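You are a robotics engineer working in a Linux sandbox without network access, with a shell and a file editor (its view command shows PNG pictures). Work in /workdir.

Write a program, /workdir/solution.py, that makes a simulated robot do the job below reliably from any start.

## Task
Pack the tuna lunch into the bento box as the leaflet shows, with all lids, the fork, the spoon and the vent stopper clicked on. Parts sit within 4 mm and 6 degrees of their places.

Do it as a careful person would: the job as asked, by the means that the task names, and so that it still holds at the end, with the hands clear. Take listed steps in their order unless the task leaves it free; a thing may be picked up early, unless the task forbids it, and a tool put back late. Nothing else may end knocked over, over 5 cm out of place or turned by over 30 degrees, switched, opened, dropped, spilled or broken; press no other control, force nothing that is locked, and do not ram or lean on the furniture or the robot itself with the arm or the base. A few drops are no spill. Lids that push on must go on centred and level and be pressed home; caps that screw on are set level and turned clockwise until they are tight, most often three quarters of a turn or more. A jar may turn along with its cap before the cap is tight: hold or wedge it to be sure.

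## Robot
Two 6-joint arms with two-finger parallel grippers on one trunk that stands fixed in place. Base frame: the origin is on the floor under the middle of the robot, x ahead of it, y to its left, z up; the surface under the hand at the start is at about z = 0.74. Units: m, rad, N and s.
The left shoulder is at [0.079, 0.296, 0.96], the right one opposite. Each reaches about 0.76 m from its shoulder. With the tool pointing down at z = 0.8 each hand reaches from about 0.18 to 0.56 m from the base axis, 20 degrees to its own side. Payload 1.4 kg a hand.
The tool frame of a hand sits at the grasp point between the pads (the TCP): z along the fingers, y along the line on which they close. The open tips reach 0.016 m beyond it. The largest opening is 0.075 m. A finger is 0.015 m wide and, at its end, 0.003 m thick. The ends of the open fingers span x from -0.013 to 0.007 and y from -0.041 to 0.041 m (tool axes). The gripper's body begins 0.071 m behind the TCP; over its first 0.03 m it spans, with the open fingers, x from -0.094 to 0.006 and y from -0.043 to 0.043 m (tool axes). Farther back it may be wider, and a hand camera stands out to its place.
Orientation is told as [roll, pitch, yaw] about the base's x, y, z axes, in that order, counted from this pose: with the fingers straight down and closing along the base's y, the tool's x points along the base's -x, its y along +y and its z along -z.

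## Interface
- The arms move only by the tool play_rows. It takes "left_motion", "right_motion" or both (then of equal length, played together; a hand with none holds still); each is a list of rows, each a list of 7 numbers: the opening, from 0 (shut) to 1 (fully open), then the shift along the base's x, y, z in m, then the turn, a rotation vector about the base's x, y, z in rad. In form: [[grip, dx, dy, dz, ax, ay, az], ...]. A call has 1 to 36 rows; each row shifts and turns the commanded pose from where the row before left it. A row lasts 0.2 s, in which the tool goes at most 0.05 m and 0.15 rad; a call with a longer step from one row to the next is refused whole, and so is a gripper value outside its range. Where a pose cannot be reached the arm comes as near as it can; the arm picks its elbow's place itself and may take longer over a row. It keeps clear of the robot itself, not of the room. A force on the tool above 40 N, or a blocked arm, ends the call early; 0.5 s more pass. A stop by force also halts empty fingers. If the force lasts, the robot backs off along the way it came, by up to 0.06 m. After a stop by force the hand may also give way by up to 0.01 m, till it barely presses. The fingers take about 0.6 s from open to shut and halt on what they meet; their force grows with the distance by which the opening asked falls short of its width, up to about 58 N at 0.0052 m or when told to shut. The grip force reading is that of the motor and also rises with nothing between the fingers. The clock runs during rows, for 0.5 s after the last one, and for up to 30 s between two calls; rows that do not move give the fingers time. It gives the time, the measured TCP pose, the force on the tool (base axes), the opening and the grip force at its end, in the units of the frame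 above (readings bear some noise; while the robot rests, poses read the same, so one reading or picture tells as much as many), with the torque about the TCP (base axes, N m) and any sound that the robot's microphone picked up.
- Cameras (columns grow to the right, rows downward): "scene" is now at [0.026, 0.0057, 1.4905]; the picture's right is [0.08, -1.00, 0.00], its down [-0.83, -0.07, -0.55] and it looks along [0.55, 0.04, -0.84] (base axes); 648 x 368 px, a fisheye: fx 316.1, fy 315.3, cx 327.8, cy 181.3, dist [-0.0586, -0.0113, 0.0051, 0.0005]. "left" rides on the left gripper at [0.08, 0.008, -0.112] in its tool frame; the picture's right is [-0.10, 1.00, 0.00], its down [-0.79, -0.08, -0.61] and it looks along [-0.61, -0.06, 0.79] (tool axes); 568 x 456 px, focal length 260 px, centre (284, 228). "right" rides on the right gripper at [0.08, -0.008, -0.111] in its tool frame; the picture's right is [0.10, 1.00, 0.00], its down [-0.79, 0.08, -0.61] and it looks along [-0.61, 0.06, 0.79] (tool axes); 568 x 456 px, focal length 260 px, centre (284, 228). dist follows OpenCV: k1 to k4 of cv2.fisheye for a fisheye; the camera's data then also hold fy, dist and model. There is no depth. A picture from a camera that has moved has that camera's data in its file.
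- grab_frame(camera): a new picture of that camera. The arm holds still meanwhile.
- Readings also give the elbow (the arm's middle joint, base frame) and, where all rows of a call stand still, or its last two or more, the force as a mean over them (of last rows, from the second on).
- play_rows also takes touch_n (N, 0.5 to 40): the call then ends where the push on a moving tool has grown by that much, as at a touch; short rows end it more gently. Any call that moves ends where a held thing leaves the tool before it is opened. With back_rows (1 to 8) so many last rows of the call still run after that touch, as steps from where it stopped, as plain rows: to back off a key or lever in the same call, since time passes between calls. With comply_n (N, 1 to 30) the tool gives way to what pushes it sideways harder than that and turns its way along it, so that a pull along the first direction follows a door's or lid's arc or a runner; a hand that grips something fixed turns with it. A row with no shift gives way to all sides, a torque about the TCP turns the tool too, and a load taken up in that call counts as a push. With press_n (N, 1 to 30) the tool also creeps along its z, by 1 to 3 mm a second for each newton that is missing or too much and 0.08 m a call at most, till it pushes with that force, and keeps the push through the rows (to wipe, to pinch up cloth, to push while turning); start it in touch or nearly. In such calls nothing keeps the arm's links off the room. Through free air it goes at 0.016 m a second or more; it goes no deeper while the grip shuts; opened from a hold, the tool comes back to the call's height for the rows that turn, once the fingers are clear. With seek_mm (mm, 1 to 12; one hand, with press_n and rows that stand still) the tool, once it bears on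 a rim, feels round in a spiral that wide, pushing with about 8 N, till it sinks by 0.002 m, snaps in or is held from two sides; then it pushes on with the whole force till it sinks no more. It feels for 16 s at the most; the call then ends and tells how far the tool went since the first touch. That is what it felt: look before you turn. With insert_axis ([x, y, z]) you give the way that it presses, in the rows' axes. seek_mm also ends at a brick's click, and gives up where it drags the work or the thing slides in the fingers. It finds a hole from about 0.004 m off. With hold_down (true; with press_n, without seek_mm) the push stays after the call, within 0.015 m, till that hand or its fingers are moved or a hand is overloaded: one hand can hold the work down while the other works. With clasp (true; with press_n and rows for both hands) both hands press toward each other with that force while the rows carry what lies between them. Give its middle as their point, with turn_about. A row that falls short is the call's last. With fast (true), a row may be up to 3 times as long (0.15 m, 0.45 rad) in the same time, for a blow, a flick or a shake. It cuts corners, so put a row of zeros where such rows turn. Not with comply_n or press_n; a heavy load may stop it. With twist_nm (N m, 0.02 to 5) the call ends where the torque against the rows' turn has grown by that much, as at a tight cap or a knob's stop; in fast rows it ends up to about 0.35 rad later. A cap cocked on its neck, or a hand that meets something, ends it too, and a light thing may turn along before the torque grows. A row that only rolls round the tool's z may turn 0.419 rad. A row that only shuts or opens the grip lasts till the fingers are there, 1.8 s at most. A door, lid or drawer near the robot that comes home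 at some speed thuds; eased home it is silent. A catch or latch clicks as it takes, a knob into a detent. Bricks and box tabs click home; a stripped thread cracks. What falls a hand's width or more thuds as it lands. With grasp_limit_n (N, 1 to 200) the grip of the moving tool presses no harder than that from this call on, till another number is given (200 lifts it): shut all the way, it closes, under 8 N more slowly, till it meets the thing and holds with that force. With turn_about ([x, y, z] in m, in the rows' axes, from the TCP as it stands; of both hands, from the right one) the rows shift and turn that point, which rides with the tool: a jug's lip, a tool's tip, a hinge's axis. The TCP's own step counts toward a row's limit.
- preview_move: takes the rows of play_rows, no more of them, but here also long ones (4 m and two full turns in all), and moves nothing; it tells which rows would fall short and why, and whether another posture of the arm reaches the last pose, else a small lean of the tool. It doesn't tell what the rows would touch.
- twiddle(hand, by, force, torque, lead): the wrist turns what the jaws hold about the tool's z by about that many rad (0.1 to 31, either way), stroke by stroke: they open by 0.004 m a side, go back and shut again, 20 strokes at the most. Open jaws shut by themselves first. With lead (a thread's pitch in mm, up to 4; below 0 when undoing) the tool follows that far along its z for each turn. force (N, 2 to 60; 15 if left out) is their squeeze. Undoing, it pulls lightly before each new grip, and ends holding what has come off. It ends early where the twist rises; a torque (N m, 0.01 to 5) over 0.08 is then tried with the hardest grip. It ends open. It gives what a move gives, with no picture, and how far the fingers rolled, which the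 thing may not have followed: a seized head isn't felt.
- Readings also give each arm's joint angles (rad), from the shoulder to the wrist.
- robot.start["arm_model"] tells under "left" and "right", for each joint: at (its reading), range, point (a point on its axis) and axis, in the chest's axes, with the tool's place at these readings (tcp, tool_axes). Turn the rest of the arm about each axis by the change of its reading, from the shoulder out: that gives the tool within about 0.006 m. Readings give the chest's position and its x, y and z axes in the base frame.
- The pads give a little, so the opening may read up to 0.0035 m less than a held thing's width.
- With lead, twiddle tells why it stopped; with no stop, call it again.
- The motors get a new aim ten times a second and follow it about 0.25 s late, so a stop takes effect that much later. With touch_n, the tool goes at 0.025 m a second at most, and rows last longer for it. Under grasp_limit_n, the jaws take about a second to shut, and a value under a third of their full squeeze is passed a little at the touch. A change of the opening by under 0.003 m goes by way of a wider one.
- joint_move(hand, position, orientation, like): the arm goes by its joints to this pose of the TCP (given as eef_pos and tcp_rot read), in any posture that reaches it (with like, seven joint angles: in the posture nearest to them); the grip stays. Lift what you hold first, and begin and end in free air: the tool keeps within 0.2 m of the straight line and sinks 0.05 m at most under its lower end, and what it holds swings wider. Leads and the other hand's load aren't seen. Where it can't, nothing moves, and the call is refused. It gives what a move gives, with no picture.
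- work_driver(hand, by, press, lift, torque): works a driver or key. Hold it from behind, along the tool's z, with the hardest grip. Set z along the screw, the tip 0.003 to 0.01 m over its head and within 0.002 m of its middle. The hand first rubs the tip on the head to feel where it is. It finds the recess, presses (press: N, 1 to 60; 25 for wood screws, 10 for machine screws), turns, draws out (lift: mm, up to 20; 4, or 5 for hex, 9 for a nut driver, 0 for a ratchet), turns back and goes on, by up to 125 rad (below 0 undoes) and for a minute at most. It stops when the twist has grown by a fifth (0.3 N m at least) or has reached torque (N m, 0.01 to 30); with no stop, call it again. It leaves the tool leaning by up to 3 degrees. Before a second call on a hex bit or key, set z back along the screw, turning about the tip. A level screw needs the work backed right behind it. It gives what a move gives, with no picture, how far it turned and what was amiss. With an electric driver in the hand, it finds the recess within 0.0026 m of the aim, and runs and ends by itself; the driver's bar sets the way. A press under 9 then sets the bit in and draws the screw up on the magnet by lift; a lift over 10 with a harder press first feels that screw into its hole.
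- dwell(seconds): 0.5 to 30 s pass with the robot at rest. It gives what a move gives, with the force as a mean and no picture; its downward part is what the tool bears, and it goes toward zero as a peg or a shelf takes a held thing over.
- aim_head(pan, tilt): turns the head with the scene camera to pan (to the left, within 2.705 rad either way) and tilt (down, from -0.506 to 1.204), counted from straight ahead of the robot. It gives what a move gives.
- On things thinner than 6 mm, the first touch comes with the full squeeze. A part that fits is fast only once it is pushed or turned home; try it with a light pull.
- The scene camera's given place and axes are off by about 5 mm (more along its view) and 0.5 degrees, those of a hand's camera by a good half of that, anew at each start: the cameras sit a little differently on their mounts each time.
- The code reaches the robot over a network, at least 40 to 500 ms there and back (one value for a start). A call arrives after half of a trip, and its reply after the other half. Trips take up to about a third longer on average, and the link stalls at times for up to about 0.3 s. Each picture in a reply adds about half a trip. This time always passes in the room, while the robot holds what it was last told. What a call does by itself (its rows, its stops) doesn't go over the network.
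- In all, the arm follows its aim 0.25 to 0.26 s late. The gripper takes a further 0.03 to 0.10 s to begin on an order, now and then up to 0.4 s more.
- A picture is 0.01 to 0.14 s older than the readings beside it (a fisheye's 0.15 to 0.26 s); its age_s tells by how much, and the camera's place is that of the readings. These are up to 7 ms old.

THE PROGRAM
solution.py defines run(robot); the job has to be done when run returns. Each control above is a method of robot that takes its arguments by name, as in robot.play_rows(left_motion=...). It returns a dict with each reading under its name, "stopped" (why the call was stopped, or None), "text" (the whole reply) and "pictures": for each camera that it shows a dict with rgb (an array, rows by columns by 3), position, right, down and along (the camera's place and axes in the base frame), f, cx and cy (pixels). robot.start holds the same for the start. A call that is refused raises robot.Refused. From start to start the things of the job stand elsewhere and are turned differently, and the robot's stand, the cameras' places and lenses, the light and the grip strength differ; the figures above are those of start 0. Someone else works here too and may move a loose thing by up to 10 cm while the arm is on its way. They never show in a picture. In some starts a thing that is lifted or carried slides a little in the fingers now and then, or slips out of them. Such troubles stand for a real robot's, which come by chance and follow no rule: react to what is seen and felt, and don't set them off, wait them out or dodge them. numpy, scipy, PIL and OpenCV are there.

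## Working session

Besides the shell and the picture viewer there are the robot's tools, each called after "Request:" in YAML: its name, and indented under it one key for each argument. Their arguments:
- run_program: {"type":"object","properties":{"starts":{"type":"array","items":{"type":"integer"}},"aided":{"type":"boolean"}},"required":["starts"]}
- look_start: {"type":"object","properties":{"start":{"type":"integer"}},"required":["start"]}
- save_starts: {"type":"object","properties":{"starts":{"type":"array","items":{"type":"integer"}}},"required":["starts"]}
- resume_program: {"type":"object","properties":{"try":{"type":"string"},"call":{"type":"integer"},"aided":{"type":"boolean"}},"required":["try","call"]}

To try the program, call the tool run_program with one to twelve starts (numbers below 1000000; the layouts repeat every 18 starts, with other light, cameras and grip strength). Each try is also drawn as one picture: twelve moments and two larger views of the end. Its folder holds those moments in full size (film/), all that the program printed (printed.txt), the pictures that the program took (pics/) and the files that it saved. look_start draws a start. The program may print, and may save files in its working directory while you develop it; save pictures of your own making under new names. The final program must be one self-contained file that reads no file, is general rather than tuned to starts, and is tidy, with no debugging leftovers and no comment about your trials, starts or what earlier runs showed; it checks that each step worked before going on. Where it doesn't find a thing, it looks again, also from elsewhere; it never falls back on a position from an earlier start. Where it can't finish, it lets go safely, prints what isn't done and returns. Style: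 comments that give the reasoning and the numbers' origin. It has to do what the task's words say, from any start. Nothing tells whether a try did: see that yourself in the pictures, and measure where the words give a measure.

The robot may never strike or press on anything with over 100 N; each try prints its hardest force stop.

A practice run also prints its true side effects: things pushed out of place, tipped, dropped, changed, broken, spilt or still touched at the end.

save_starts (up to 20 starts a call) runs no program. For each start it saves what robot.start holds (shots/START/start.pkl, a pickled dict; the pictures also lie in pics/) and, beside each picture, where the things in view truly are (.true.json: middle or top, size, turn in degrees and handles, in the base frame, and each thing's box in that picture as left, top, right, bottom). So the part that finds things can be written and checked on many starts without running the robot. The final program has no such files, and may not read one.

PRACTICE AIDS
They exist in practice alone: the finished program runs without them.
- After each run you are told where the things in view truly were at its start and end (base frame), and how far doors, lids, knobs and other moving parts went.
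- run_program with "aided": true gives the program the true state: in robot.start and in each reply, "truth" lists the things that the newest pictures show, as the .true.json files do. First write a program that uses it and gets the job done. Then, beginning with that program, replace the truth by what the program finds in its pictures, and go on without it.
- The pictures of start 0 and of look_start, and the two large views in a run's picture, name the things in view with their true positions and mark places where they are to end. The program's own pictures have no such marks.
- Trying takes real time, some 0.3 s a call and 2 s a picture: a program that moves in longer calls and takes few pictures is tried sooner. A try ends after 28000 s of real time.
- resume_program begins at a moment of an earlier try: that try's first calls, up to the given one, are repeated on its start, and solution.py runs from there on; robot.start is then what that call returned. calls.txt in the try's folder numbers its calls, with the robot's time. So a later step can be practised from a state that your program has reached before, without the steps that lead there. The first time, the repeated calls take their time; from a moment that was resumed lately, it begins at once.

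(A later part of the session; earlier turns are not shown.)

```bash
cd /workdir && sed -n 278,360p src/j_job.py; cat src/g_plan.py
```

```text
                self.eyes.look(taker.hand, name)
                if separation(giver.in_hand(), planned) > 0.012:
                    raise Trouble("it has slid in the fingers")
            taker.creep(tool(), (0.035, 0.02, 0.008, 0.0), -tool()[:3, 2])
            trace("taker", difference(taker.tool(), tool()) * SHOW, taker.force)
            if norm((taker.tool() - tool())[:3, 3]) > 0.005:
                raise Trouble("the other hand couldn't get at it")
            self.take(taker, name)
        except Trouble:
            taker.glide(taker.tool() @ flat(z=-0.08))
            raise
        self.shunned.pop()
        self.let_go(giver, leg.opening, away=-giver.tool()[:3, 2])
        giver.glide(giver.tool() @ flat(z=-0.04))
        self.park(giver)

    def offset(self, name):
        """Shift and turn of a part from its seat, in the seat's axes."""
        seat = SEATS[name]
        T = inv(self.belief.pose(seat.base) @ seat.pose) @ self.belief.pose(name)
        step = 2 * np.pi / seat.turns
        yaw = yaw_of(T) if seat.turns == ROUND else step * np.round(yaw_of(T) / step)
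        return difference(T @ flat(yaw=-yaw), np.eye(4))

    def in_seat(self, name):
        """Whether a part is seen to sit in its place, by stricter measures than the task's 4 mm and 6 degrees."""
        if name not in self.eyes.sure or SEATS[name].base not in self.belief.parent:
            return False
        offset, seat = self.offset(name), SEATS[name]
        # A lid that rides on the rim with one side leans by its skirt's height over its width.
        lean = 0.55 * seat.entry / (SHAPES[name].high - SHAPES[name].low)[:2].max() + 0.3 * DEG
        return (norm(offset[:2]) < 0.003 and abs(offset[2]) < 0.003 and abs(offset[5]) < 4 * DEG
                and norm(offset[3:5]) < (min(lean, 5 * DEG) if seat.clicks else 4.5 * DEG))

    def sight(self, arm, tool, name, rank):
        """Measure what a held lid is to cover from a little way off, since the lid hides it from above."""
        options, size = [], SHAPES[arm.held].radius
        for angle, distance in itertools.product(np.arange(12) * np.pi / 6, (0.6 * size + 0.02, size + 0.045)):
            T = shifted(tool, distance * np.array([np.cos(angle), np.sin(angle), 0]))
            if self.belief.reach(arm.hand, T)[1] > 0.06 and arm.room(T) > 0.012:
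                options.append((self.eyes.shown(arm.hand, T, name) * (1 - 2 * distance), T))
        found = not options
        for _, T in sorted(options, key=lambda o: -o[0])[3 * rank::2][:2]:
            self.go(arm, T)
            if self.eyes.look(arm.hand, name):
                return True
            found |= "box" in self.eyes.seen  # in the box's shade a pot may not show, but it goes with the box
        return found

    def watch(self, arm, lowest):
        """Bring the free hand's camera to the side of the held part; its own hand sees a divider only edge-on."""
        other = next(a for a in self.arms.values() if a is not arm)
        shape, plate, floor = SHAPES[arm.held], self.belief.pose(arm.held), self.floor(other)
        middle = apply(plate, shape.middle)
        holder = [np.concatenate(both) for both in zip(arm.skeleton(arm.tool()), arm.skeleton(lowest))]
        options = []
        for rank, T in enumerate(self.viewpoints(other.hand, middle - UP * 0.02, 0.25)[::2]):
            sight_line = middle - self.eyes.camera_at(other.hand, T)[:3, 3]
            facing = min(abs(unit(sight_line) @ plate[:3, 1]), 0.7) if arm.held in DIVIDERS else 1
            if facing > 0.3 and len(options) < 60 and other.apart([T], holder) > 0.035:
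                options.append((facing * self.eyes.shown(other.hand, T, arm.held) / norm(sight_line) / (300 + rank), T))
        for _, T in sorted(options, key=lambda o: -o[0])[:12]:
            if other.apart(other.path(T, floor), holder) > 0.025:
                other.travel(T, floor, WIDEST)
                return other
        return None

    def seat_pose(self, name):
        """The short divider spans from the box's slot to the long divider's, which has 1.4 mm of play lengthwise."""
        if name != "short divider" or "long divider" not in self.eyes.sure:
            return SEATS[name].pose
        play = np.clip(self.offset("long divider")[0], -0.0014, 0.0014)
        return flat(play / 2) @ SEATS[name].pose @ flat(yaw=play / 0.09)

    def seat(self, arm, leg):
        """Bring the held part over its seat, feel it in past each of its guides, and let go."""
        name, belief, eyes = arm.held, self.belief, self.eyes
        seat, planned, clicks = SEATS[name], arm.in_hand(), arm.clicks
        spin = inv(belief.pose(seat.base) @ seat.pose) @ leg.pose
        rim = max(TABLE + SHAPES["box"].high[2] - leg.pose[2, 3], seat.entry)
        covers, aside, watcher = name.endswith("lid"), np.eye(4), None
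        guides = ["long divider"] * (name == "short divider")



# ---------------------------------------------------------------- planning the way of one part to its seat

FROM, SEAT, PUT_DOWN, HAND_OVER, DRAG = range(5)
Leg = collections.namedtuple("Leg", "hand grasp kind pose opening short")


class Route:
    """Finds the best grasps to take a part to its seat.

    One hand often can't do it alone, as the wrist's roll and the reach are limited. The part is
    then put down on a bare spot and taken anew; dividers, which can't stand, change hands in the
    air. Reach is worked out for all stops at once, collisions only for ways that look best.
    """

    STOPOVER = 1.6  # the cost of one more grasp; a lean of 45 degrees costs about 0.45

    def __init__(self, belief, ground, name, shunned=()):
        self.belief, self.ground, self.name, self.shunned = belief, ground, name, shunned
        self.shape, self.width, self.seat = SHAPES[name], HOLDS[name].width * MM, SEATS[name]
        self.things = [(SHAPES[n], belief.pose(n)) for n in belief.parent if n != name]
        self.now = belief.pose(name)
        self.holder = belief.parent[name] if belief.parent[name] in HANDS else None
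        self.grasps, self.doubts = grasps(name)
        self.regular = len(self.grasps)  # those that follow serve for the first leg only
        if self.holder:
            self.grasps = np.r_[self.grasps, [inv(self.now) @ belief.pose(self.holder)]]
            self.doubts = np.r_[self.doubts, 0]
        self.spins = [flat(yaw=2 * np.pi * k / self.seat.turns) for k in range(self.seat.turns)]
        goal = belief.pose(self.seat.base) @ self.seat.pose
        self.begin, self.end = [(kind, [(T @ spin, 0.0) for spin in self.spins]) for kind, T in ((FROM, self.now), (SEAT, goal))]

    def direct(self):
        """The legs of a way with one grasp, if it is so good that no stopover could better it."""
        cost, legs = self._best([self.begin, self.end])
        return legs if cost < self.STOPOVER + 0.6 else None

    def find(self):
        """The legs of the best way from the pick (unless it is held) to the seat, or at least to a better place."""
        stops = [self.end, *self._stopovers(tilt_of(self.now) > 50 * DEG and self.name in STUBBY)]
        cost, legs = self._best([self.begin, *stops])
        if self.holder:
            legs = legs or self.down()
        elif legs is None:
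            cost, legs = self._best([(FROM, self._askew()), *stops])
        if cost > 4 * self.STOPOVER and not self.holder and (places := self._drags()):
            cost, legs = min((cost, legs), self._best([(DRAG, places), *stops]), key=lambda found: found[0])
        trace("cost", cost)
        if legs is None and self.name not in ("lid", "stopper") and (self.holder or tilt_of(self.now) > 50 * DEG):
            legs = self._rescue(stops)
        return legs

    def down(self):
        """The best leg by which the part in hand can be put down anywhere, in a list; or None."""
        places = [place for kind, variants in self._stopovers(True) for place in variants if kind == PUT_DOWN]
        return self._best([(FROM, [(self.now, 0.0)]), (PUT_DOWN, places)])[1] if places else None

    def _rescue(self, stops):
        """One hand lifts an overturned part as it lies and holds it out; the other takes it from its top."""
        if not self.holder:
            self.grasps, self.doubts = map(np.concatenate, zip(grasps(self.name), rescue_grasps(self.name)))
        if self.seat.turns >= 4:  # the fingers of the two hands cross
            self.grasps[:self.regular] = flat(yaw=np.pi / 2) @ self.grasps[:self.regular]
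        eighths = np.arange(8) * np.pi / 4
        held_out = [(HAND_OVER, [(flat(x, 0, TABLE + 0.19, yaw) @ pose(turn([0, tilt, 0])) @ flat(yaw=roll), 0.0)])
                    for x in (0.32, 0.42) for yaw in eighths for tilt in eighths[1:4] for roll in eighths]
        if self.name not in DIVIDERS:
            stops = [(PUT_DOWN, [place for _, variants in stops[1:] for place in variants if tilt_of(place[0]) < DEG][::5])]
        return self._best([self.begin, *stops, *held_out])[1] if stops[0][1] else None

    def _drags(self):
        """Places to which a low part can be drawn along with a fingertip, if the fingers have no room where it lies."""
        if self.shape.high[2] > 0.02 or self.name == "stopper" or tilt_of(self.now) > 25 * DEG or self.now[2, 3] > TABLE + 0.02:
            return []
        free, places = self.ground.free_spots(self.things, (self.shape, self.now)), []
        outline = apply(self.now, self.shape.edges[::3, :3])
        at_first = self.ground.at(free, outline)
        for angle, distance in itertools.product(np.arange(16) * np.pi / 8, (0.015, 0.03, 0.045, 0.06)):
            shift = distance * np.array([np.cos(angle), np.sin(angle), 0])
            room = np.array([self.ground.at(free, outline + shift * share) for share in np.linspace(0, 1, 7)[1:]])
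            T = flat(*(self.now[:2, 3] + shift[:2]), self.ground.height(self.now[:3, 3] + shift), yaw_of(self.now))
            if room[-1].min() > 0.004 and (room >= np.minimum(at_first.min(), 0.003)).all() and T[2, 3] < self.now[2, 3] + 0.008:
                places += [(T @ spin, 1.5 + 10 * distance + np.exp(-room[-1].min() / 0.012)) for spin in self.spins]
        return places

    def _askew(self):
        """At the edge of the reach the fingers may come in turned; the part falls into line as they shut."""
        about = apply(self.now, self.shape.middle)
        axis = self.now[:3, 0 if self.name in DIVIDERS else 2]
        return [(twist(np.r_[0, 0, 0, axis * angle * DEG], about) @ self.now @ spin, abs(angle) / 10)
                for angle in range(-30, 31, 5) for spin in self.spins]

    def _stopovers(self, leaning):
        """Where the part can be left between two grasps. With `leaning` it may be let go before it is quite level."""
        yaws, name = np.arange(24) * np.pi / 12, self.name
        if name in DIVIDERS:
            return [(HAND_OVER, [(flat(x, y, TABLE + 0.16, yaw), 0.0)])
                    for x in (0.3, 0.38, 0.46) for y in (-0.08, 0.0, 0.08) for yaw in yaws]
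        if name == "lid":  # it is too large for the table, but lies well across the box's rim
            box = self.belief.pose("box")
            return [(PUT_DOWN, [(box @ flat(0, 0, SHAPES["box"].high[2], yaw), 0.2 * abs(np.cos(yaw)))])
                    for yaw in yaws if abs(np.sin(yaw)) > 0.4]
        ways = [[(stance(name), 0.0)]]
        if leaning:  # by about half the angle at which it would topple
            lean = (12 if name == "stopper" else 25 if self.shape.high[2] > 0.02 else 40) * DEG
            ways[0] += [(stance(name, s * lean * k / 2), 0.3 * k) for s in (-1, 1) for k in (1, 2)]
            if name == "stopper":  # it alone may also be laid on its side
                ways += [[(stance(name, np.pi / 2 + a * DEG), abs(a) / 20) for a in (-10, 0, 10)]] * 24
        free, stops = self.ground.free_spots(self.things), []
        outline = self.shape.solids[0].edges[::3, :3] if len(self.shape.solids) == 1 else self.shape.corners
        outline, spots = np.vstack([outline * share for share in (1, 0.7, 0.35)]), self._spots(free)
        for k, way in enumerate(ways):
            for yaw in yaws[:24 // self.seat.turns] if k == 0 else yaws[k - 1:k]:
                rooms = self.ground.at(free, spots[:, None] + apply(flat(yaw=yaw), outline)).min(1)
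                for i in np.flatnonzero(rooms > 0.005)[:8 if name == "stopper" else 24]:
                    stops.append((PUT_DOWN, [(flat(*spots[i], yaw) @ spin @ lie, cost + 0.5 * np.exp(-rooms[i] / 0.012))
                                             for spin in (self.spins[:1] if k else self.spins) for lie, cost in way]))
        return stops

    def _spots(self, free):
        """The roomiest point of each 45 mm square, nearest first to where the part has to pass."""
        spots, size = [], 15
        for i, j in itertools.product(range(30, 150, size), range(130, 470, size)):
            cell = np.unravel_index(np.argmax(np.minimum(free[i:i + size, j:j + size], 0.08)), (size, size))
            if free[i + cell[0], j + cell[1]] > self.width / 2 + 0.005:
                spot = self.ground.points[i + cell[0], j + cell[1]]
                spots.append(np.r_[spot[:2], self.ground.height(spot)])
        side = 0.0 if self.name not in ("spoon", "fork", "stopper") else 0.2
        return np.reshape(sorted(spots, key=lambda p: norm((p[:2] - [0.3, side]) * [0.7, 1])), (-1, 3))

    def _reach_costs(self, hand, poses, kinds):
        """Costs (grasps x poses) from the joints' room and the tilt, infinite where it plainly can't be done."""
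        tools = poses[None] @ self.grasps[:, None]
        costs = np.full(tools.shape[:2], np.inf, np.float32)
        k = np.nonzero(tools[..., 2, 2] < 0.1)
        for lift in (0.0, 1.0):
            raised = tools[k]
            raised[:, 2, 3] += lift * np.array([0.03, self.seat.entry + 0.015, 0.02, 0.0, 0.03])[kinds[k[1]]]
            q, room = self.belief.reach(hand, raised)
            # With the elbow bent by under 15 degrees, its friction reads as 40 N on the tool and stops the arm.
            strain = 0.7 * np.exp(-room / 0.1) + 1.5 * ramp(q[:, 2], 23 * DEG, 12 * DEG)
            costs[k] = np.where(room > 0.025, np.maximum(strain, costs[k] if lift else 0), np.inf)
            k = tuple(index[room > 0.025] for index in k)
        tools = tools[k]
        hull = gripper(self.width + 0.008).hull @ tools[:, :3, :3].transpose(0, 2, 1) + tools[:, None, :3, 3]
        near = room_clearance(hull).min(1)
        costs[k] += np.where((hull[..., 2].min(1) > TABLE - 0.003) & (near > BODY_MARGIN),
                             np.clip(1 - near / 0.03, 0, 1) + 0.3 * np.abs(tools[:, 2, 1]), np.inf)
        # A hand that leans far ahead sees its seat edge-on, and its wrist gives way sideways at a touch.
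        costs[k] += (kinds[k[1]] == SEAT) * (2.4 if self.seat.clicks else 1.2) * ramp(-tools[:, 2, 0], 0.35, 0.87)
        # At a handover each wrist stays on its own side.
        aside = (tools[:, 1, 3] - 0.15 * tools[:, 1, 2] - poses[k[1], 1, 3]) * (1 if hand == "left" else -1)
        costs[k] += (kinds[k[1]] == HAND_OVER) * 3 * ramp(aside, 0.1, -0.02)
        for other, tool, cost in self.shunned:  # tries that went wrong
            if other == hand:
                costs[k] += cost * (np.abs(tools - tool)[:, :3, :3].max((1, 2)) < 0.45) * (
                    norm((tools - tool)[:, :3, 3]) < 0.03)
        return costs

    def _collision_cost(self, hand, grasp, T, kind):
        """What the surroundings add to a stop's cost; how wide the fingers may open; how far above it to let go."""
        tool, width = T @ self.grasps[grasp], grasp_width(self.name, self.grasps[grasp])
        if kind == HAND_OVER:
            return 0.0, width + (0.027 if self.name in DIVIDERS else 0.017), 0
        reading = self.belief.reading_for(hand, tool)
        if self.belief.kinematics[hand].angles(reading)[1] < 0.017:
            return np.inf, 0, 0
        itself = [(self.shape, self.now if kind == FROM else T)]
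        # Where the hand has no room, a part may be let go when it is half way down its guides.
        lifts = np.array([0, 0.25, 0.5]) * self.seat.entry if kind == SEAT and self.seat.entry > 0.02 else (0,)
        best = np.inf, 0, 0
        margins = (2.5, 1.5) if kind == SEAT else (16, 12, 9) if self.name in DIVIDERS else (9, 6, 4)
        for lift, margin in itertools.product(lifts, np.array(margins) * MM):
            opening, raised = min(width + 2 * margin, WIDEST), shifted(tool, UP * lift)
            hand_shape = gripper(opening)
            if min(room_clearance(apply(P, hand_shape.swollen)).min() for P in (tool, reading)) < BODY_MARGIN:
                continue
            corners = apply(raised, hand_shape.corners)
            above = corners[:, 2] - self.ground.height(corners)
            tips = hand_shape.corners[:, 2] > 0.01
            if kind != SEAT:
                # Where the part itself lies, the map may not know the height.
                above = np.minimum(above, corners[:, 2] - apply(T, self.shape.corners)[:, 2].min() + 0.002 + tips * 0.002)
            gap = min(hand_shape.clearance(raised, self.things), (above + tips * 0.006).min(), above.min() * 8 + 0.004)
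            own = hand_shape.clearance(tool, itself) if kind == FROM else margin
            if gap > 0.5 * MM and own > 1.5 * MM:
                cost = np.clip(1 - gap / 0.008, 0, 1) ** 2 + 40 * lift + np.clip(
                    1 - min(own, margin) / (2.5 * MM if kind == SEAT else 8 * MM), 0, 1)
                best = min(best, (cost, opening, lift))
                if gap > 0.005:
                    break
        return best

    def _best(self, stops):
        kinds = np.array([kind for kind, _ in stops])
        first = np.cumsum([0] + [len(variants) for _, variants in stops])
        poses = np.array([T for _, variants in stops for T, _ in variants])
        extra = np.float32([cost for _, variants in stops for _, cost in variants])
        costs = np.array([self._reach_costs(hand, poses, np.repeat(kinds, np.diff(first))) for hand in HANDS])
        costs += extra + np.float32(self.doubts)[:, None] / 2
        if self.holder:
            costs[:, :, :first[1]] = np.inf
            costs[1 - HANDS.index(self.holder), -1] = np.inf
        best = np.minimum.reduceat(costs, first[:-1], axis=2)
        pairs, openings = self._pairs() if HAND_OVER in kinds else None, {}
        for _ in range(600):
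            cost, path = self._cheapest(best, kinds, pairs)
            if path is None:
                break
            path = [(h, g, n, first[n] + np.argmin(costs[h, g, first[n]:first[n + 1]])) for h, g, n in path]
            if all(step in openings for step in path):
                return cost, [Leg(HANDS[h], self.grasps[g], kinds[n], poses[m], *openings[h, g, n, m])
                              for h, g, n, m in path]
            for h, g, n, m in set(path) - set(openings):
                more, *openings[h, g, n, m] = self._collision_cost(HANDS[h], g, poses[m], kinds[n])
                costs[h, g, m] += more
                best[h, g, n] = costs[h, g, first[n]:first[n + 1]].min()
        return np.inf, None

    def _pairs(self):
        """What a change from each grasp to each regular one costs at a handover."""
        pairs = np.full((len(self.grasps), self.regular), np.inf, np.float32)
        if self.name in DIVIDERS:
            pairs[:self.regular] = shared_holds(self.name)
        if len(self.grasps) > self.regular:
            pairs[self.regular:] = hands_in_way(self.name, self.grasps[self.regular:], self.grasps[:self.regular])
        return pairs

    def _cheapest(self, best, kinds, pairs):
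        """Shortest path over (hand, grasp, stop). values[k]: the cost to finish with k more grasps."""
        values, onward = [best[:, :, SEAT]], []
        for _ in range(3 if len(kinds) > 2 else 0):
            taken = best[:, :self.regular, 2:] + values[-1][:, :self.regular, None]
            if pairs is None:
                rest = np.broadcast_to(taken.min((0, 1)), best[:, :, 2:].shape)
            else:
                rest = np.array([(pairs[:, live, None] + taken[1 - h, live]).min(1, initial=np.inf) for h in (0, 1)
                                 for live in [np.flatnonzero(np.isfinite(taken[1 - h]).any(1))]])
            onward.append((taken, best[:, :, 2:] + rest + self.STOPOVER))
            values.append(onward[-1][1].min(2))
        begin = best[:, :, FROM].copy()
        if self.holder:
            begin[HANDS.index(self.holder), -1] = 0
        totals = np.array(values) + begin
        if np.isinf(totals.min()):
            return np.inf, None
        level, h, g = np.unravel_index(np.argmin(totals), totals.shape)
        path = [] if self.holder else [(h, g, FROM)]
        for taken, given in onward[:level][::-1]:
            n = np.argmin(given[h, g])
            path.append((h, g, n + 2))
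            if pairs is None:
                h, g = np.unravel_index(np.argmin(taken[:, :, n]), taken.shape[:2])
            else:
                h, g = 1 - h, np.argmin(pairs[g] + taken[1 - h, :, n])
            path.append((h, g, n + 2))
        return totals.min(), path + [(h, g, SEAT)]
```

```bash
cd /workdir && cat src/h_arm.py; cat sm.py tr.sh; ls runs | tail -14
```

```text
# ---------------------------------------------------------------- moving one arm

class Trouble(Exception):
    """A step didn't go as planned, and is tried again."""


class Slipped(Trouble):
    """The part in hand has fallen."""

    def __init__(self, arm):
        super().__init__("it slipped out of the fingers")
        self.arm = arm


class Arm:
    """Leads one hand along true poses, making up for the soft joints' sag and friction."""

    FRICTION = np.array([0.11, 0.26, 0.2, 0.22, 0.18, 0.13]) * DEG  # most of the lag by which a joint trails
    STIFFNESS = np.array([75, 75, 75, 10, 10, 10])  # N m per rad, from pressing on the table
    TOUCH = 4.0  # N; in free air the upward force reads within 3 N of zero
    # Out of the scene camera's sight of the table; the right hand keeps away from the wall.
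    PARKED = {"left": hand_pose((0.12, 0.58, 0.98), 1.35), "right": hand_pose((0.21, -0.41, 1.0), -0.75)}

    def __init__(self, robot, belief, hand):
        self.robot, self.belief, self.hand = robot, belief, hand
        self.kinematics = belief.kinematics[hand]
        self.command = tool_reading(robot.start, hand)
        self.bias, self.way = np.zeros(6), np.zeros(6)
        self.gap = self.opening = min(robot.start[hand + "_finger_gap"], WIDEST)
        self.held, self.held_gap, self.parked, self.clicks, self.force = None, 0.0, False, 0, np.zeros(3)
        self.clock = 0.0

    def tool(self):
        return self.belief.tool(self.hand)

    def in_hand(self):
        return inv(self.tool()) @ self.belief.pose(self.held)

    def _note(self, reply):
        for hand in HANDS:
            self.belief.note_reading(hand, tool_reading(reply, hand))
        self.gap, self.force = reply[self.hand + "_finger_gap"], np.array(reply[self.hand + "_contact_force"])
        sounds = " ".join(re.findall(r"heard:(.*)", reply["text"]))
        self.clicks += len(re.findall(r"snap|click", sounds)) - sounds.count("pop")  # a pop is a catch letting go
        trace_reply(self, reply)
        self.clock = reply["time_s"]

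    def _play(self, commands, rest=2, stride=0.045, **options):
        """Send commanded poses as rows, with some still rows at the end. Gives the reason of a stop."""
        self.parked, commands = False, [*commands, *commands[-1:] * rest]
        while commands:
            rows = []
            while commands and len(rows) < 36:
                step = difference(commands[0], self.command)
                count = int(max(norm(step[:3]) / stride, norm(step[3:]) / 0.14)) + 1
                rows.append([self.opening / WIDEST, *map(float, step / count)])
                self.command = commands.pop(0) if count == 1 else moved(self.command, step / count)
            reply = self.robot.play_rows(**{self.hand + "_motion": rows}, **options)
            self._note(reply)
            stopped = reply["stopped"] or ("a pose was out of reach" if "out of reach" in reply["text"] else None)
            if stopped:
                self._regain_command(reply)
            if self.held and ("left the tool" in (stopped or "") or self.gap < self.held_gap - min(0.004, 0.6 * self.held_gap)):
                raise Slipped(self)
            if stopped:
                return stopped
        return None

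    def _regain_command(self, reply):
        """After a stop the robot's commanded pose is unknown; a move by the joints to where the arm is sets it."""
        arm = self.kinematics
        self.command = arm.chain(np.clip(self.belief.q[self.hand] + self.bias, arm.low + 0.01, arm.high - 0.01))[0]
        try:
            self._note(self.robot.joint_move(
                hand=self.hand, position=self.command[:3, 3].tolist(), like=list(reply[self.hand + "_joint angles"]),
                orientation=Rotation.from_matrix(self.command[:3, :3] @ FINGERS_DOWN).as_euler("xyz").tolist()))
        except self.robot.Refused as refusal:
            trace("REFUSED", str(refusal))
            self.command = tool_reading(reply, self.hand)

    def yielding(self, q, push):
        """How far the joints give under a downward push (N) of the fingertips."""
        reached, axes, points = self.kinematics.chain(q)
        return -push * np.cross(axes, apply(reached, PAD) - points)[:, 2] / self.STIFFNESS

    def follow(self, tools, free=True, push=0.0, **options):
        """Go through true tool poses. In free air the error left at the end is learned as bias.

        A command straight below the hand would also shove sideways, as the joints yield unequally.
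        So a push is made by leading each joint on by just as much as it yields.
        """
        arm, commands, q = self.kinematics, [], self.belief.q[self.hand]
        for T in tools:
            before, q = q, np.clip(arm.angles(self.belief.reading_for(self.hand, T))[0], arm.low + 0.01, arm.high - 0.01)
            self.way = np.clip(self.way + (q - before) / (0.2 * DEG), -1, 1)
            command = q + self.bias + self.FRICTION * self.way + self.yielding(q, push)
            commands.append(arm.chain(np.clip(command, arm.low + 0.005, arm.high - 0.005))[0])
        stopped = self._play(commands, **options)
        trace_move(self, q, free, push)
        error = q - self.belief.q[self.hand]
        if free and not stopped and self.force[2] < self.TOUCH and np.abs(error).max() < 6 * DEG:
            # Small errors are half scatter, so they are learned by half only.
            self.bias = np.clip(self.bias + error * (0.5 + 0.4 * ramp(np.abs(error), 0.2 * DEG, 0.6 * DEG)), -0.1, 0.1)
        return stopped

    def line(self, T, step=0.015, start=None):
        start = self.tool() if start is None else start
        way = difference(T, start)
        count = int(max(norm(way[:3]) / step, norm(way[3:]) / (5 * step))) + 1
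        return [moved(start, way * (k + 1) / count) for k in range(count)]

    def glide(self, T, **options):
        return self.follow(self.line(T, 0.012), **options)

    def nudge(self, T, **options):
        """A short, slow move."""
        return self.follow([T], **{"rest": 1, "stride": 0.005, **options})

    def aside(self, T, way=UP):
        """How far the hand is from the line through T along `way`."""
        miss = (self.tool() - T)[:3, 3]
        return norm(miss - way * (miss @ way))

    def creep(self, T, distances, way=UP, within=0.7 * MM):
        """Near T in short steps. Going one way only, the joints keep the same friction, so it is learned."""
        for distance in distances:
            self.nudge(shifted(T, way * distance))
        for _ in range(3):
            if self.aside(T, way) > within and self.force @ way < self.TOUCH:
                self.nudge(shifted(T, way * distances[-1]))

    def feel(self, T, way=UP, near=1.2 * MM):
        """Go on to T where something may be in the way; gives how far the hand stays short of it.

        Friction alone can hold the hand back by 8 mm, so the command is led on until a force shows,
        or until the wrist gives way sideways, which it does by 2 mm for each newton when the hand leans.
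        """
        lead, allowed = 0.0, self.aside(T, way) + 0.003
        for _ in range(8):
            stopped = self.nudge(shifted(T, -way * lead), free=False)
            short = (self.tool() - T)[:3, 3] @ way
            if stopped or short < near or self.force @ way > self.TOUCH or lead + short > 0.016 or self.aside(T, way) > allowed:
                break
            lead += np.clip(short, 0.003, 0.005)
        return short

    def stir(self, T, radius):
        """Go once round T in a level circle, with so light a push that nothing is dragged along."""
        angles = np.arange(13) * np.pi / 6
        self.follow([shifted(T, radius * np.array([np.cos(a), np.sin(a), 0])) for a in angles], free=False, push=2, rest=0)

    def set_fingers(self, opening, force=None):
        self.opening = min(opening, WIDEST)
        self._play([self.command], 1, **({"grasp_limit_n": force} if force else {}))

    def bulk(self):
        """Points that enclose the hand and what it holds, in the tool frame."""
        points = gripper(max(self.gap, self.opening)).corners
        if self.held:
            points = np.vstack([points, apply(self.in_hand(), SHAPES[self.held].corners)])
        return points

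    def room(self, T):
        return body_room(self.belief, self.hand, T, np.vstack([self.bulk(), gripper(max(self.gap, self.opening)).swollen]))

    def skeleton(self, tool):
        """Balls (middles and radii) along the arm, the hand and what it holds, with the hand at a pose."""
        joints = self.kinematics.chain(self.belief.reach(self.hand, tool)[0])[2]
        links = np.linspace(joints[1:4], joints[2:5], 6).reshape(-1, 3)
        points = gripper(self.gap).points[::4]
        if self.held:
            points = np.vstack([points, apply(self.in_hand(), SHAPES[self.held].edges[::8, :3])])
        return np.vstack([links, apply(tool, points)]), np.r_[np.full(len(links), 0.05), np.full(len(points), 0.005)]

    def apart(self, tools, skeleton):
        """How near this arm comes to the other one on a way through these poses."""
        return min((cdist(points, skeleton[0]) - radii[:, None] - skeleton[1]).min() for points, radii in map(self.skeleton, tools))

    def _eased(self, T, least):
        """Draw a pose toward the shoulder until the joints have this much room, and then away from the robot's body."""
        inward = unit(np.r_[self.kinematics.foot[:2] - T[:2, 3], 0])
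        trials = np.array([shifted(T, inward * k * 0.004) for k in range(25)])
        T = trials[np.argmax(self.belief.reach(self.hand, trials)[1] > least)]
        return shifted(T, [np.clip(BODY_MARGIN - self.room(T), 0, 0.015), 0, 0])

    def path(self, T, floor):
        """Rise till all that moves is above `floor`, swing round the shoulder, and come down to T."""
        arm, points = self.kinematics, self.bulk()

        def raised(P):
            P = shifted(P, UP * max(0, floor - apply(P, points)[:, 2].min()))
            for _ in range(14):
                if self.room(P) > BODY_MARGIN + 0.006:
                    break
                P = shifted(P, [0.005, 0, 0.005])
            return P

        start = self.tool()
        A, B = raised(start), raised(T)
        (qa, qb), wrists = self.belief.reach(self.hand, np.array([A, B]))[0], [apply(P, -arm.tcp) - arm.foot for P in (A, B)]
        # The turn about the vertical goes the way that keeps the roll joint within its range.
        change = B[:3, :3] @ A[:3, :3].T
        about = np.arctan2(change[1, 0] - change[0, 1], change[0, 0] + change[1, 1])
        about += 2 * np.pi * np.round(((qb - qa) @ [1, 0, 0, 0, 0, -1] - about) / (2 * np.pi))
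        tip = turn_vector(turn([0, 0, -about]) @ change)
        count = int(max(norm((B - A)[:3, 3]) / 0.03, abs(about) / 0.12, norm(tip) / 0.1, abs(qb[0] - qa[0]) / 0.08)) + 1
        path = self.line(A, 0.02) if norm((A - start)[:3, 3]) > 2 * MM else []
        for s in (np.arange(count) + 1) / count:
            R = turn([0, 0, s * about]) @ turn(s * tip) @ A[:3, :3]
            azimuth, out = qa[0] + s * (qb[0] - qa[0]), (1 - s) * norm(wrists[0][:2]) + s * norm(wrists[1][:2])
            p = arm.foot + out * np.array([np.cos(azimuth), np.sin(azimuth), 0]) + R @ arm.tcp
            path.append(raised(pose(R, (p[0], p[1], (1 - s) * A[2, 3] + s * B[2, 3]))))
        path += self.line(T, 0.015, B)
        least = min(0.07, *self.belief.reach(self.hand, np.array([start, T]))[1] - 0.005)
        return [self._eased(P, max(least, 0.01)) for P in path[:-1]] + [T]

    def travel(self, T, floor, opening=None):
        """Go to a pose over everything. If the arm is stopped, it takes a higher way."""
        self.opening = self.opening if opening is None else min(opening, WIDEST)
        for higher in (0.0, 0.02, 0.05):
            stopped = self.follow(self.path(T, floor + higher), rest=3)
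            if separation(self.tool(), T, 0.2) < (0.012 if stopped else 0.035):
                return
        raise Trouble("the arm didn't get there: " + (stopped or "it stays short"))
import sys,glob,re
AB={'long divider':'LD','short divider':'SD','ice pack':'ice','tub':'tub','tub lid':'tubL','mayonnaise pot':'may','celery pot':'cel','onion pot':'oni','mayonnaise pot lid':'mayL','celery pot lid':'celL','onion pot lid':'oniL','crackers':'cra','lid':'LID','spoon':'spo','fork':'for','stopper':'stp'}
for d in sorted(sum([glob.glob('/workdir/runs/'+a+'*') for a in sys.argv[1:]],[])):
    try: L=open(d+'/trace.txt').read().split('\n')
    except FileNotFoundError: continue
    out=[];cur=None;end=''
    for l in L:
        m=re.match(r'(\d+) ===== (.*?) sim',l)
        if m and m[2] in AB: cur=dict(n=m[2],c=m[1],p=0,g=0,t=[],f='');out.append(cur)
        elif ' END ' in l: end=l
        elif 'Traceback' in l: end='CRASH';cur and cur['t'].append('CRASH')
        elif cur:
            w=l.split(' ')[1] if ' ' in l else ''
            if w=='probe' and not(cur['n'].endswith('divider') and float(l.split()[2])>50): cur['p']+=1
            if w=='gap': cur['g']+=1
            if w=='TROUBLE': cur['t'].append(l.split(' ')[0]+':'+l.split(cur['n'],1)[-1].strip()[:18])
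            if w=='FORCED': cur['t'].append('DROP')
            if w=='FAILED': cur['f']='FAILED'
            if w=='REFUSED': cur['t'].append('refused')
    print(d.split('/')[-1],end,'last',out and AB[out[-1]['n']])
    s=' '.join('%s@%s%s%s%s%s'%(AB[c['n']],c['c'],' p%d'%c['p'] if c['p']>1 else '',' g%d'%c['g'] if c['g']>1 else '',' '+str(c['t'][:6]).replace("'",'') if c['t'] else '',' '+c['f'] if c['f'] else '')+';' for c in out if c['p']>1 or c['g']>1 or c['t'] or c['f'])
    if s: print('   ',s)
#!/bin/bash
# tr.sh RUN from to [all]
f=$(ls -d /workdir/runs/$1*|head -1)/trace.txt
if [ "$4" = all ]; then P='^$'; else P='^[0-9]+ (track|identify|again|search|calibrate|look .*\) $)'; fi
awk -v a=${2:-0} -v b=${3:-99999} '!($1+0>0) || ($1>=a && $1<=b)' $f | grep -Ev "$P" | sed -E 's/ +/ /g;s/\[ /[/g;s/ \]/]/g;s/\.0+ / /g;s/\. / /g;s/\.\]/]/g;s/.foot_top_z.: //;s/ age 0//' | cut -c1-${W:-150}
017_start52
018_start52
019_start36
019_start56
019_start59
019_start62
019_start63
019_start64
019_start66
019_start68
019_start69
019_start70
019_start71
019_start73
```

```bash
cd /workdir && python sm.py 019; W=190 ./tr.sh 019_start36 440 520 | head -70
```

```text
019_start36 910 END sim 1965 real 2762 cpu 250 MB 208 last stp
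    LD@0 [56:it has slid in the, 102:it has slid in the, 149:it has slid in the, 154:it has slid in the]; SD@181 p2; ice@275 g3; tub@336 g2; tubL@384 g2; may@446 [452:no way was found t, 460:no way was found t, 468:no way was found t, 476:no way was found t, 484:no way was found t, 492:no way was found t] FAILED; oniL@632 g2 [DROP, 641:it slipped out of ]; cra@669 g2; LID@716 g2; spo@756 p2 g2; for@818 g2 [DROP, 827:it slipped out of ]; stp@854 p2;
019_start56 1117 END sim 2161 real 3301 cpu 278 MB 464 last spo
    ice@102 g4 [DROP, 120:it slipped out of ]; tub@183 g3 [DROP, 199:it slipped out of ]; may@291 p2 g2 [323:it has slid in the]; mayL@406 g3 [DROP, 418:it slipped out of ]; oniL@491 g2 [DROP, 501:it slipped out of ]; cra@598 g2 [DROP, 609:it slipped out of ]; LID@639 g2 [DROP, 653:it slipped out of ]; spo@706 p13 g8 [710:it has gone from i, "768:the arm didnt get", "775:the arm didnt get", CRASH];
019_start59 640 END sim 1482 real 1945 cpu 132 MB 256 last stp
    LD@0 g2 [DROP, 32:it slipped out of , "40:it isnt where it "]; ice@124 g2 [DROP, 139:it slipped out of ]; tub@165 ["172:it isnt where it "]; may@223 g2 [DROP, 237:it slipped out of ]; mayL@318 p2 g2 [DROP, 331:it slipped out of ]; oniL@401 g2; LID@465 g2; stp@569 g2 [585:the fingers met so, 590:the fingers met so];
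019_start62 919 END sim 2161 real 3300 cpu 562 MB 477 last spo
    LD@0 g2; ice@109 g2 [120:no way was found t, 134:no way was found t, 148:no way was found t, 162:no way was found t, 172:no way was found t, 182:no way was found t]; may@319 g2 [DROP, 331:it slipped out of ]; oni@379 g2 [DROP, 389:it slipped out of ]; mayL@413 g2 [DROP, 423:it slipped out of ]; LID@527 g3 [DROP, 539:it slipped out of ]; spo@581 p9 g9 ["616:the arm didnt get", 789:it has slid in the, 804:it slipped out of , "821:the fingers didnt", "839:the fingers didnt", "870:the fingers didnt"];
019_start63 915 END sim 2140 real 3300 cpu 636 MB 262 last stp
    LD@0 g2 [DROP, 34:it slipped out of ]; ice@124 g2 [136:the fingers met so]; tubL@207 g2; may@280 g2; cel@324 g3 [DROP, 334:it slipped out of ]; oni@381 p2; oniL@470 g6 [DROP, 480:it slipped out of , "512:the fingers didnt", "519:the arm didnt get", "534:the fingers didnt", "541:the arm didnt get"]; LID@644 p2; spo@700 [DROP, 711:it slipped out of , 725:no way was found t, 735:no way was found t, 747:no way was found t, 759:no way was found t] FAILED; for@873 p2; stp@913 [CRASH];
019_start64 749 END sim 1660 real 2303 cpu 161 MB 256 last stp
    cel@218 g3 ["261:the arm didnt get", "271:the arm didnt get"]; mayL@328 p2 g2; celL@394 g3 [DROP, 409:it slipped out of , 419:no way was found t, 427:no way was found t, 435:no way was found t, 443:no way was found t]; oniL@545 g2 [DROP, 555:it slipped out of ]; for@682 g2 [DROP, 692:it slipped out of ];
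019_start66 746 END sim 1970 real 3115 cpu 735 MB 199 last stp
    SD@51 p2 g2; ice@135 [DROP, 151:it slipped out of , 161:no way was found t, 169:no way was found t, 177:no way was found t, 185:no way was found t] FAILED; may@317 p2; cel@354 g2; oni@400 g2; celL@500 g2 [DROP, 513:it slipped out of ]; cra@572 g2;
019_start68 720 END sim 2141 real 3304 cpu 677 MB 447 last for
    LD@0 g3; may@227 g2; celL@344 p2; LID@432 g2; spo@473 [479:no way was found t, 487:no way was found t, 495:no way was found t, 503:no way was found t, 511:no way was found t, 519:no way was found t] FAILED; for@591 ["617:it cant be seen i", 629:no way was found t, 641:no way was found t, 651:no way was found t, 675:no way was found t, 703:no way was found t];
019_start69 602 END sim 1112 real 1650 cpu 131 MB 231 last stp
    cel@204 g2 [DROP, 213:it slipped out of ]; celL@307 g2 [DROP, 317:it slipped out of ]; cra@421 [434:it has slid in the]; spo@491 g2;
019_start70 448 END sim 1338 real 2269 cpu 186 MB 196 last SD
    SD@57 ["93:its seat cant be ", "119:its seat cant be ", "145:its seat cant be ", "171:its seat cant be ", "197:its seat cant be ", "223:its seat cant be "] FAILED;
019_start71 710 END sim 1864 real 2580 cpu 341 MB 287 last stp
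    LD@0 [DROP, 31:it slipped out of , "42:the arm didnt get", "47:the arm didnt get", "52:the arm didnt get", "57:the arm didnt get"] FAILED; ice@107 g2 [DROP, 122:it slipped out of , 130:no way was found t]; tubL@191 g2 [202:the fingers met so, 207:the fingers met so, 213:the fingers met so, 219:the fingers met so, 227:the fingers met so, 233:the fingers met so]; may@286 p2; oni@352 g3 [DROP, 363:it slipped out of , 405:it has slid in the]; cra@500 p2 g2 ["531:it cant be seen i"]; LID@558 [DROP, 569:it slipped out of , 579:no way was found t, 589:no way was found t, 599:no way was found t, 609:no way was found t] FAILED;
019_start73 1098 END sim 2581 real 3302 cpu 249 MB 235 last stp
    LD@0 p2 ["153:it wont go in", 172:it has slid in the]; ice@237 g2; tub@282 g2 [DROP, 299:it slipped out of , 313:the fingers met so, 320:the fingers met so, 325:the fingers met so]; tubL@356 g2 [DROP, 368:it slipped out of ]; may@432 g2 [DROP, 448:it slipped out of ]; cel@482 g2; cra@622 [625:it has gone from i]; spo@697 ["722:the arm didnt get", 728:it has gone from i, 736:no way was found t, 744:no way was found t, 752:no way was found t, 760:no way was found t] FAILED; stp@857 [DROP, 870:it slipped out of , 913:it is nowhere to b, 957:it is nowhere to b, 1001:it is nowhere to b, 1045:it is nowhere to b];
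0 DROP {'fork', 'mayonnaise pot lid', 'onion pot lid'}
0 ===== long divider sim 0 real 1 cpu 1
440 pushed 10 0 [2.2 -0.4 -0.3 0.1 -0.2 0] [-0.2 1.1 9.9]
441 pushed 15 0 [2.1 -0.4 -0.5 0.1 -0.3 0] [1.8 0 13.1]
442 reply left heard: snap
442 pushed 20 1 [2.2 -0.3 -1.5 0.1 -0.4 -0.1] [1.7 -0.8 16.9]
446 seated tub lid True True True [0.1 0.1 -0 -0 -0 0]
446 truth tub lid [-48.5 37.5 50] yaw 0 {'tilt': 0, [0.785, 0.795]} box (0.296 0.275 0.771) 4.000
446 ===== mayonnaise pot sim 816 real 1255 cpu 67
448 cost inf
448 route mayonnaise pot None
452 cost inf
452 route mayonnaise pot None
452 TROUBLE mayonnaise pot no way was found to take it to its place
456 cost inf
456 route mayonnaise pot None
460 cost inf
460 route mayonnaise pot None
460 TROUBLE mayonnaise pot no way was found to take it to its place
464 cost inf
464 route mayonnaise pot None
468 cost inf
468 route mayonnaise pot None
468 TROUBLE mayonnaise pot no way was found to take it to its place
472 cost inf
472 route mayonnaise pot None
476 cost inf
476 route mayonnaise pot None
476 TROUBLE mayonnaise pot no way was found to take it to its place
480 cost inf
480 route mayonnaise pot None
484 cost inf
484 route mayonnaise pot None
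484 TROUBLE mayonnaise pot no way was found to take it to its place
488 cost inf
488 route mayonnaise pot None
492 cost inf
492 route mayonnaise pot None
492 TROUBLE mayonnaise pot no way was found to take it to its place
496 cost inf
496 route mayonnaise pot None
500 cost inf
500 route mayonnaise pot None
500 TROUBLE mayonnaise pot no way was found to take it to its place
504 cost inf
504 route mayonnaise pot None
508 cost inf
508 route mayonnaise pot None
508 TROUBLE mayonnaise pot no way was found to take it to its place
512 cost inf
512 route mayonnaise pot None
516 cost inf
516 route mayonnaise pot None
516 TROUBLE mayonnaise pot no way was found to take it to its place
520 cost inf
520 route mayonnaise pot None
```

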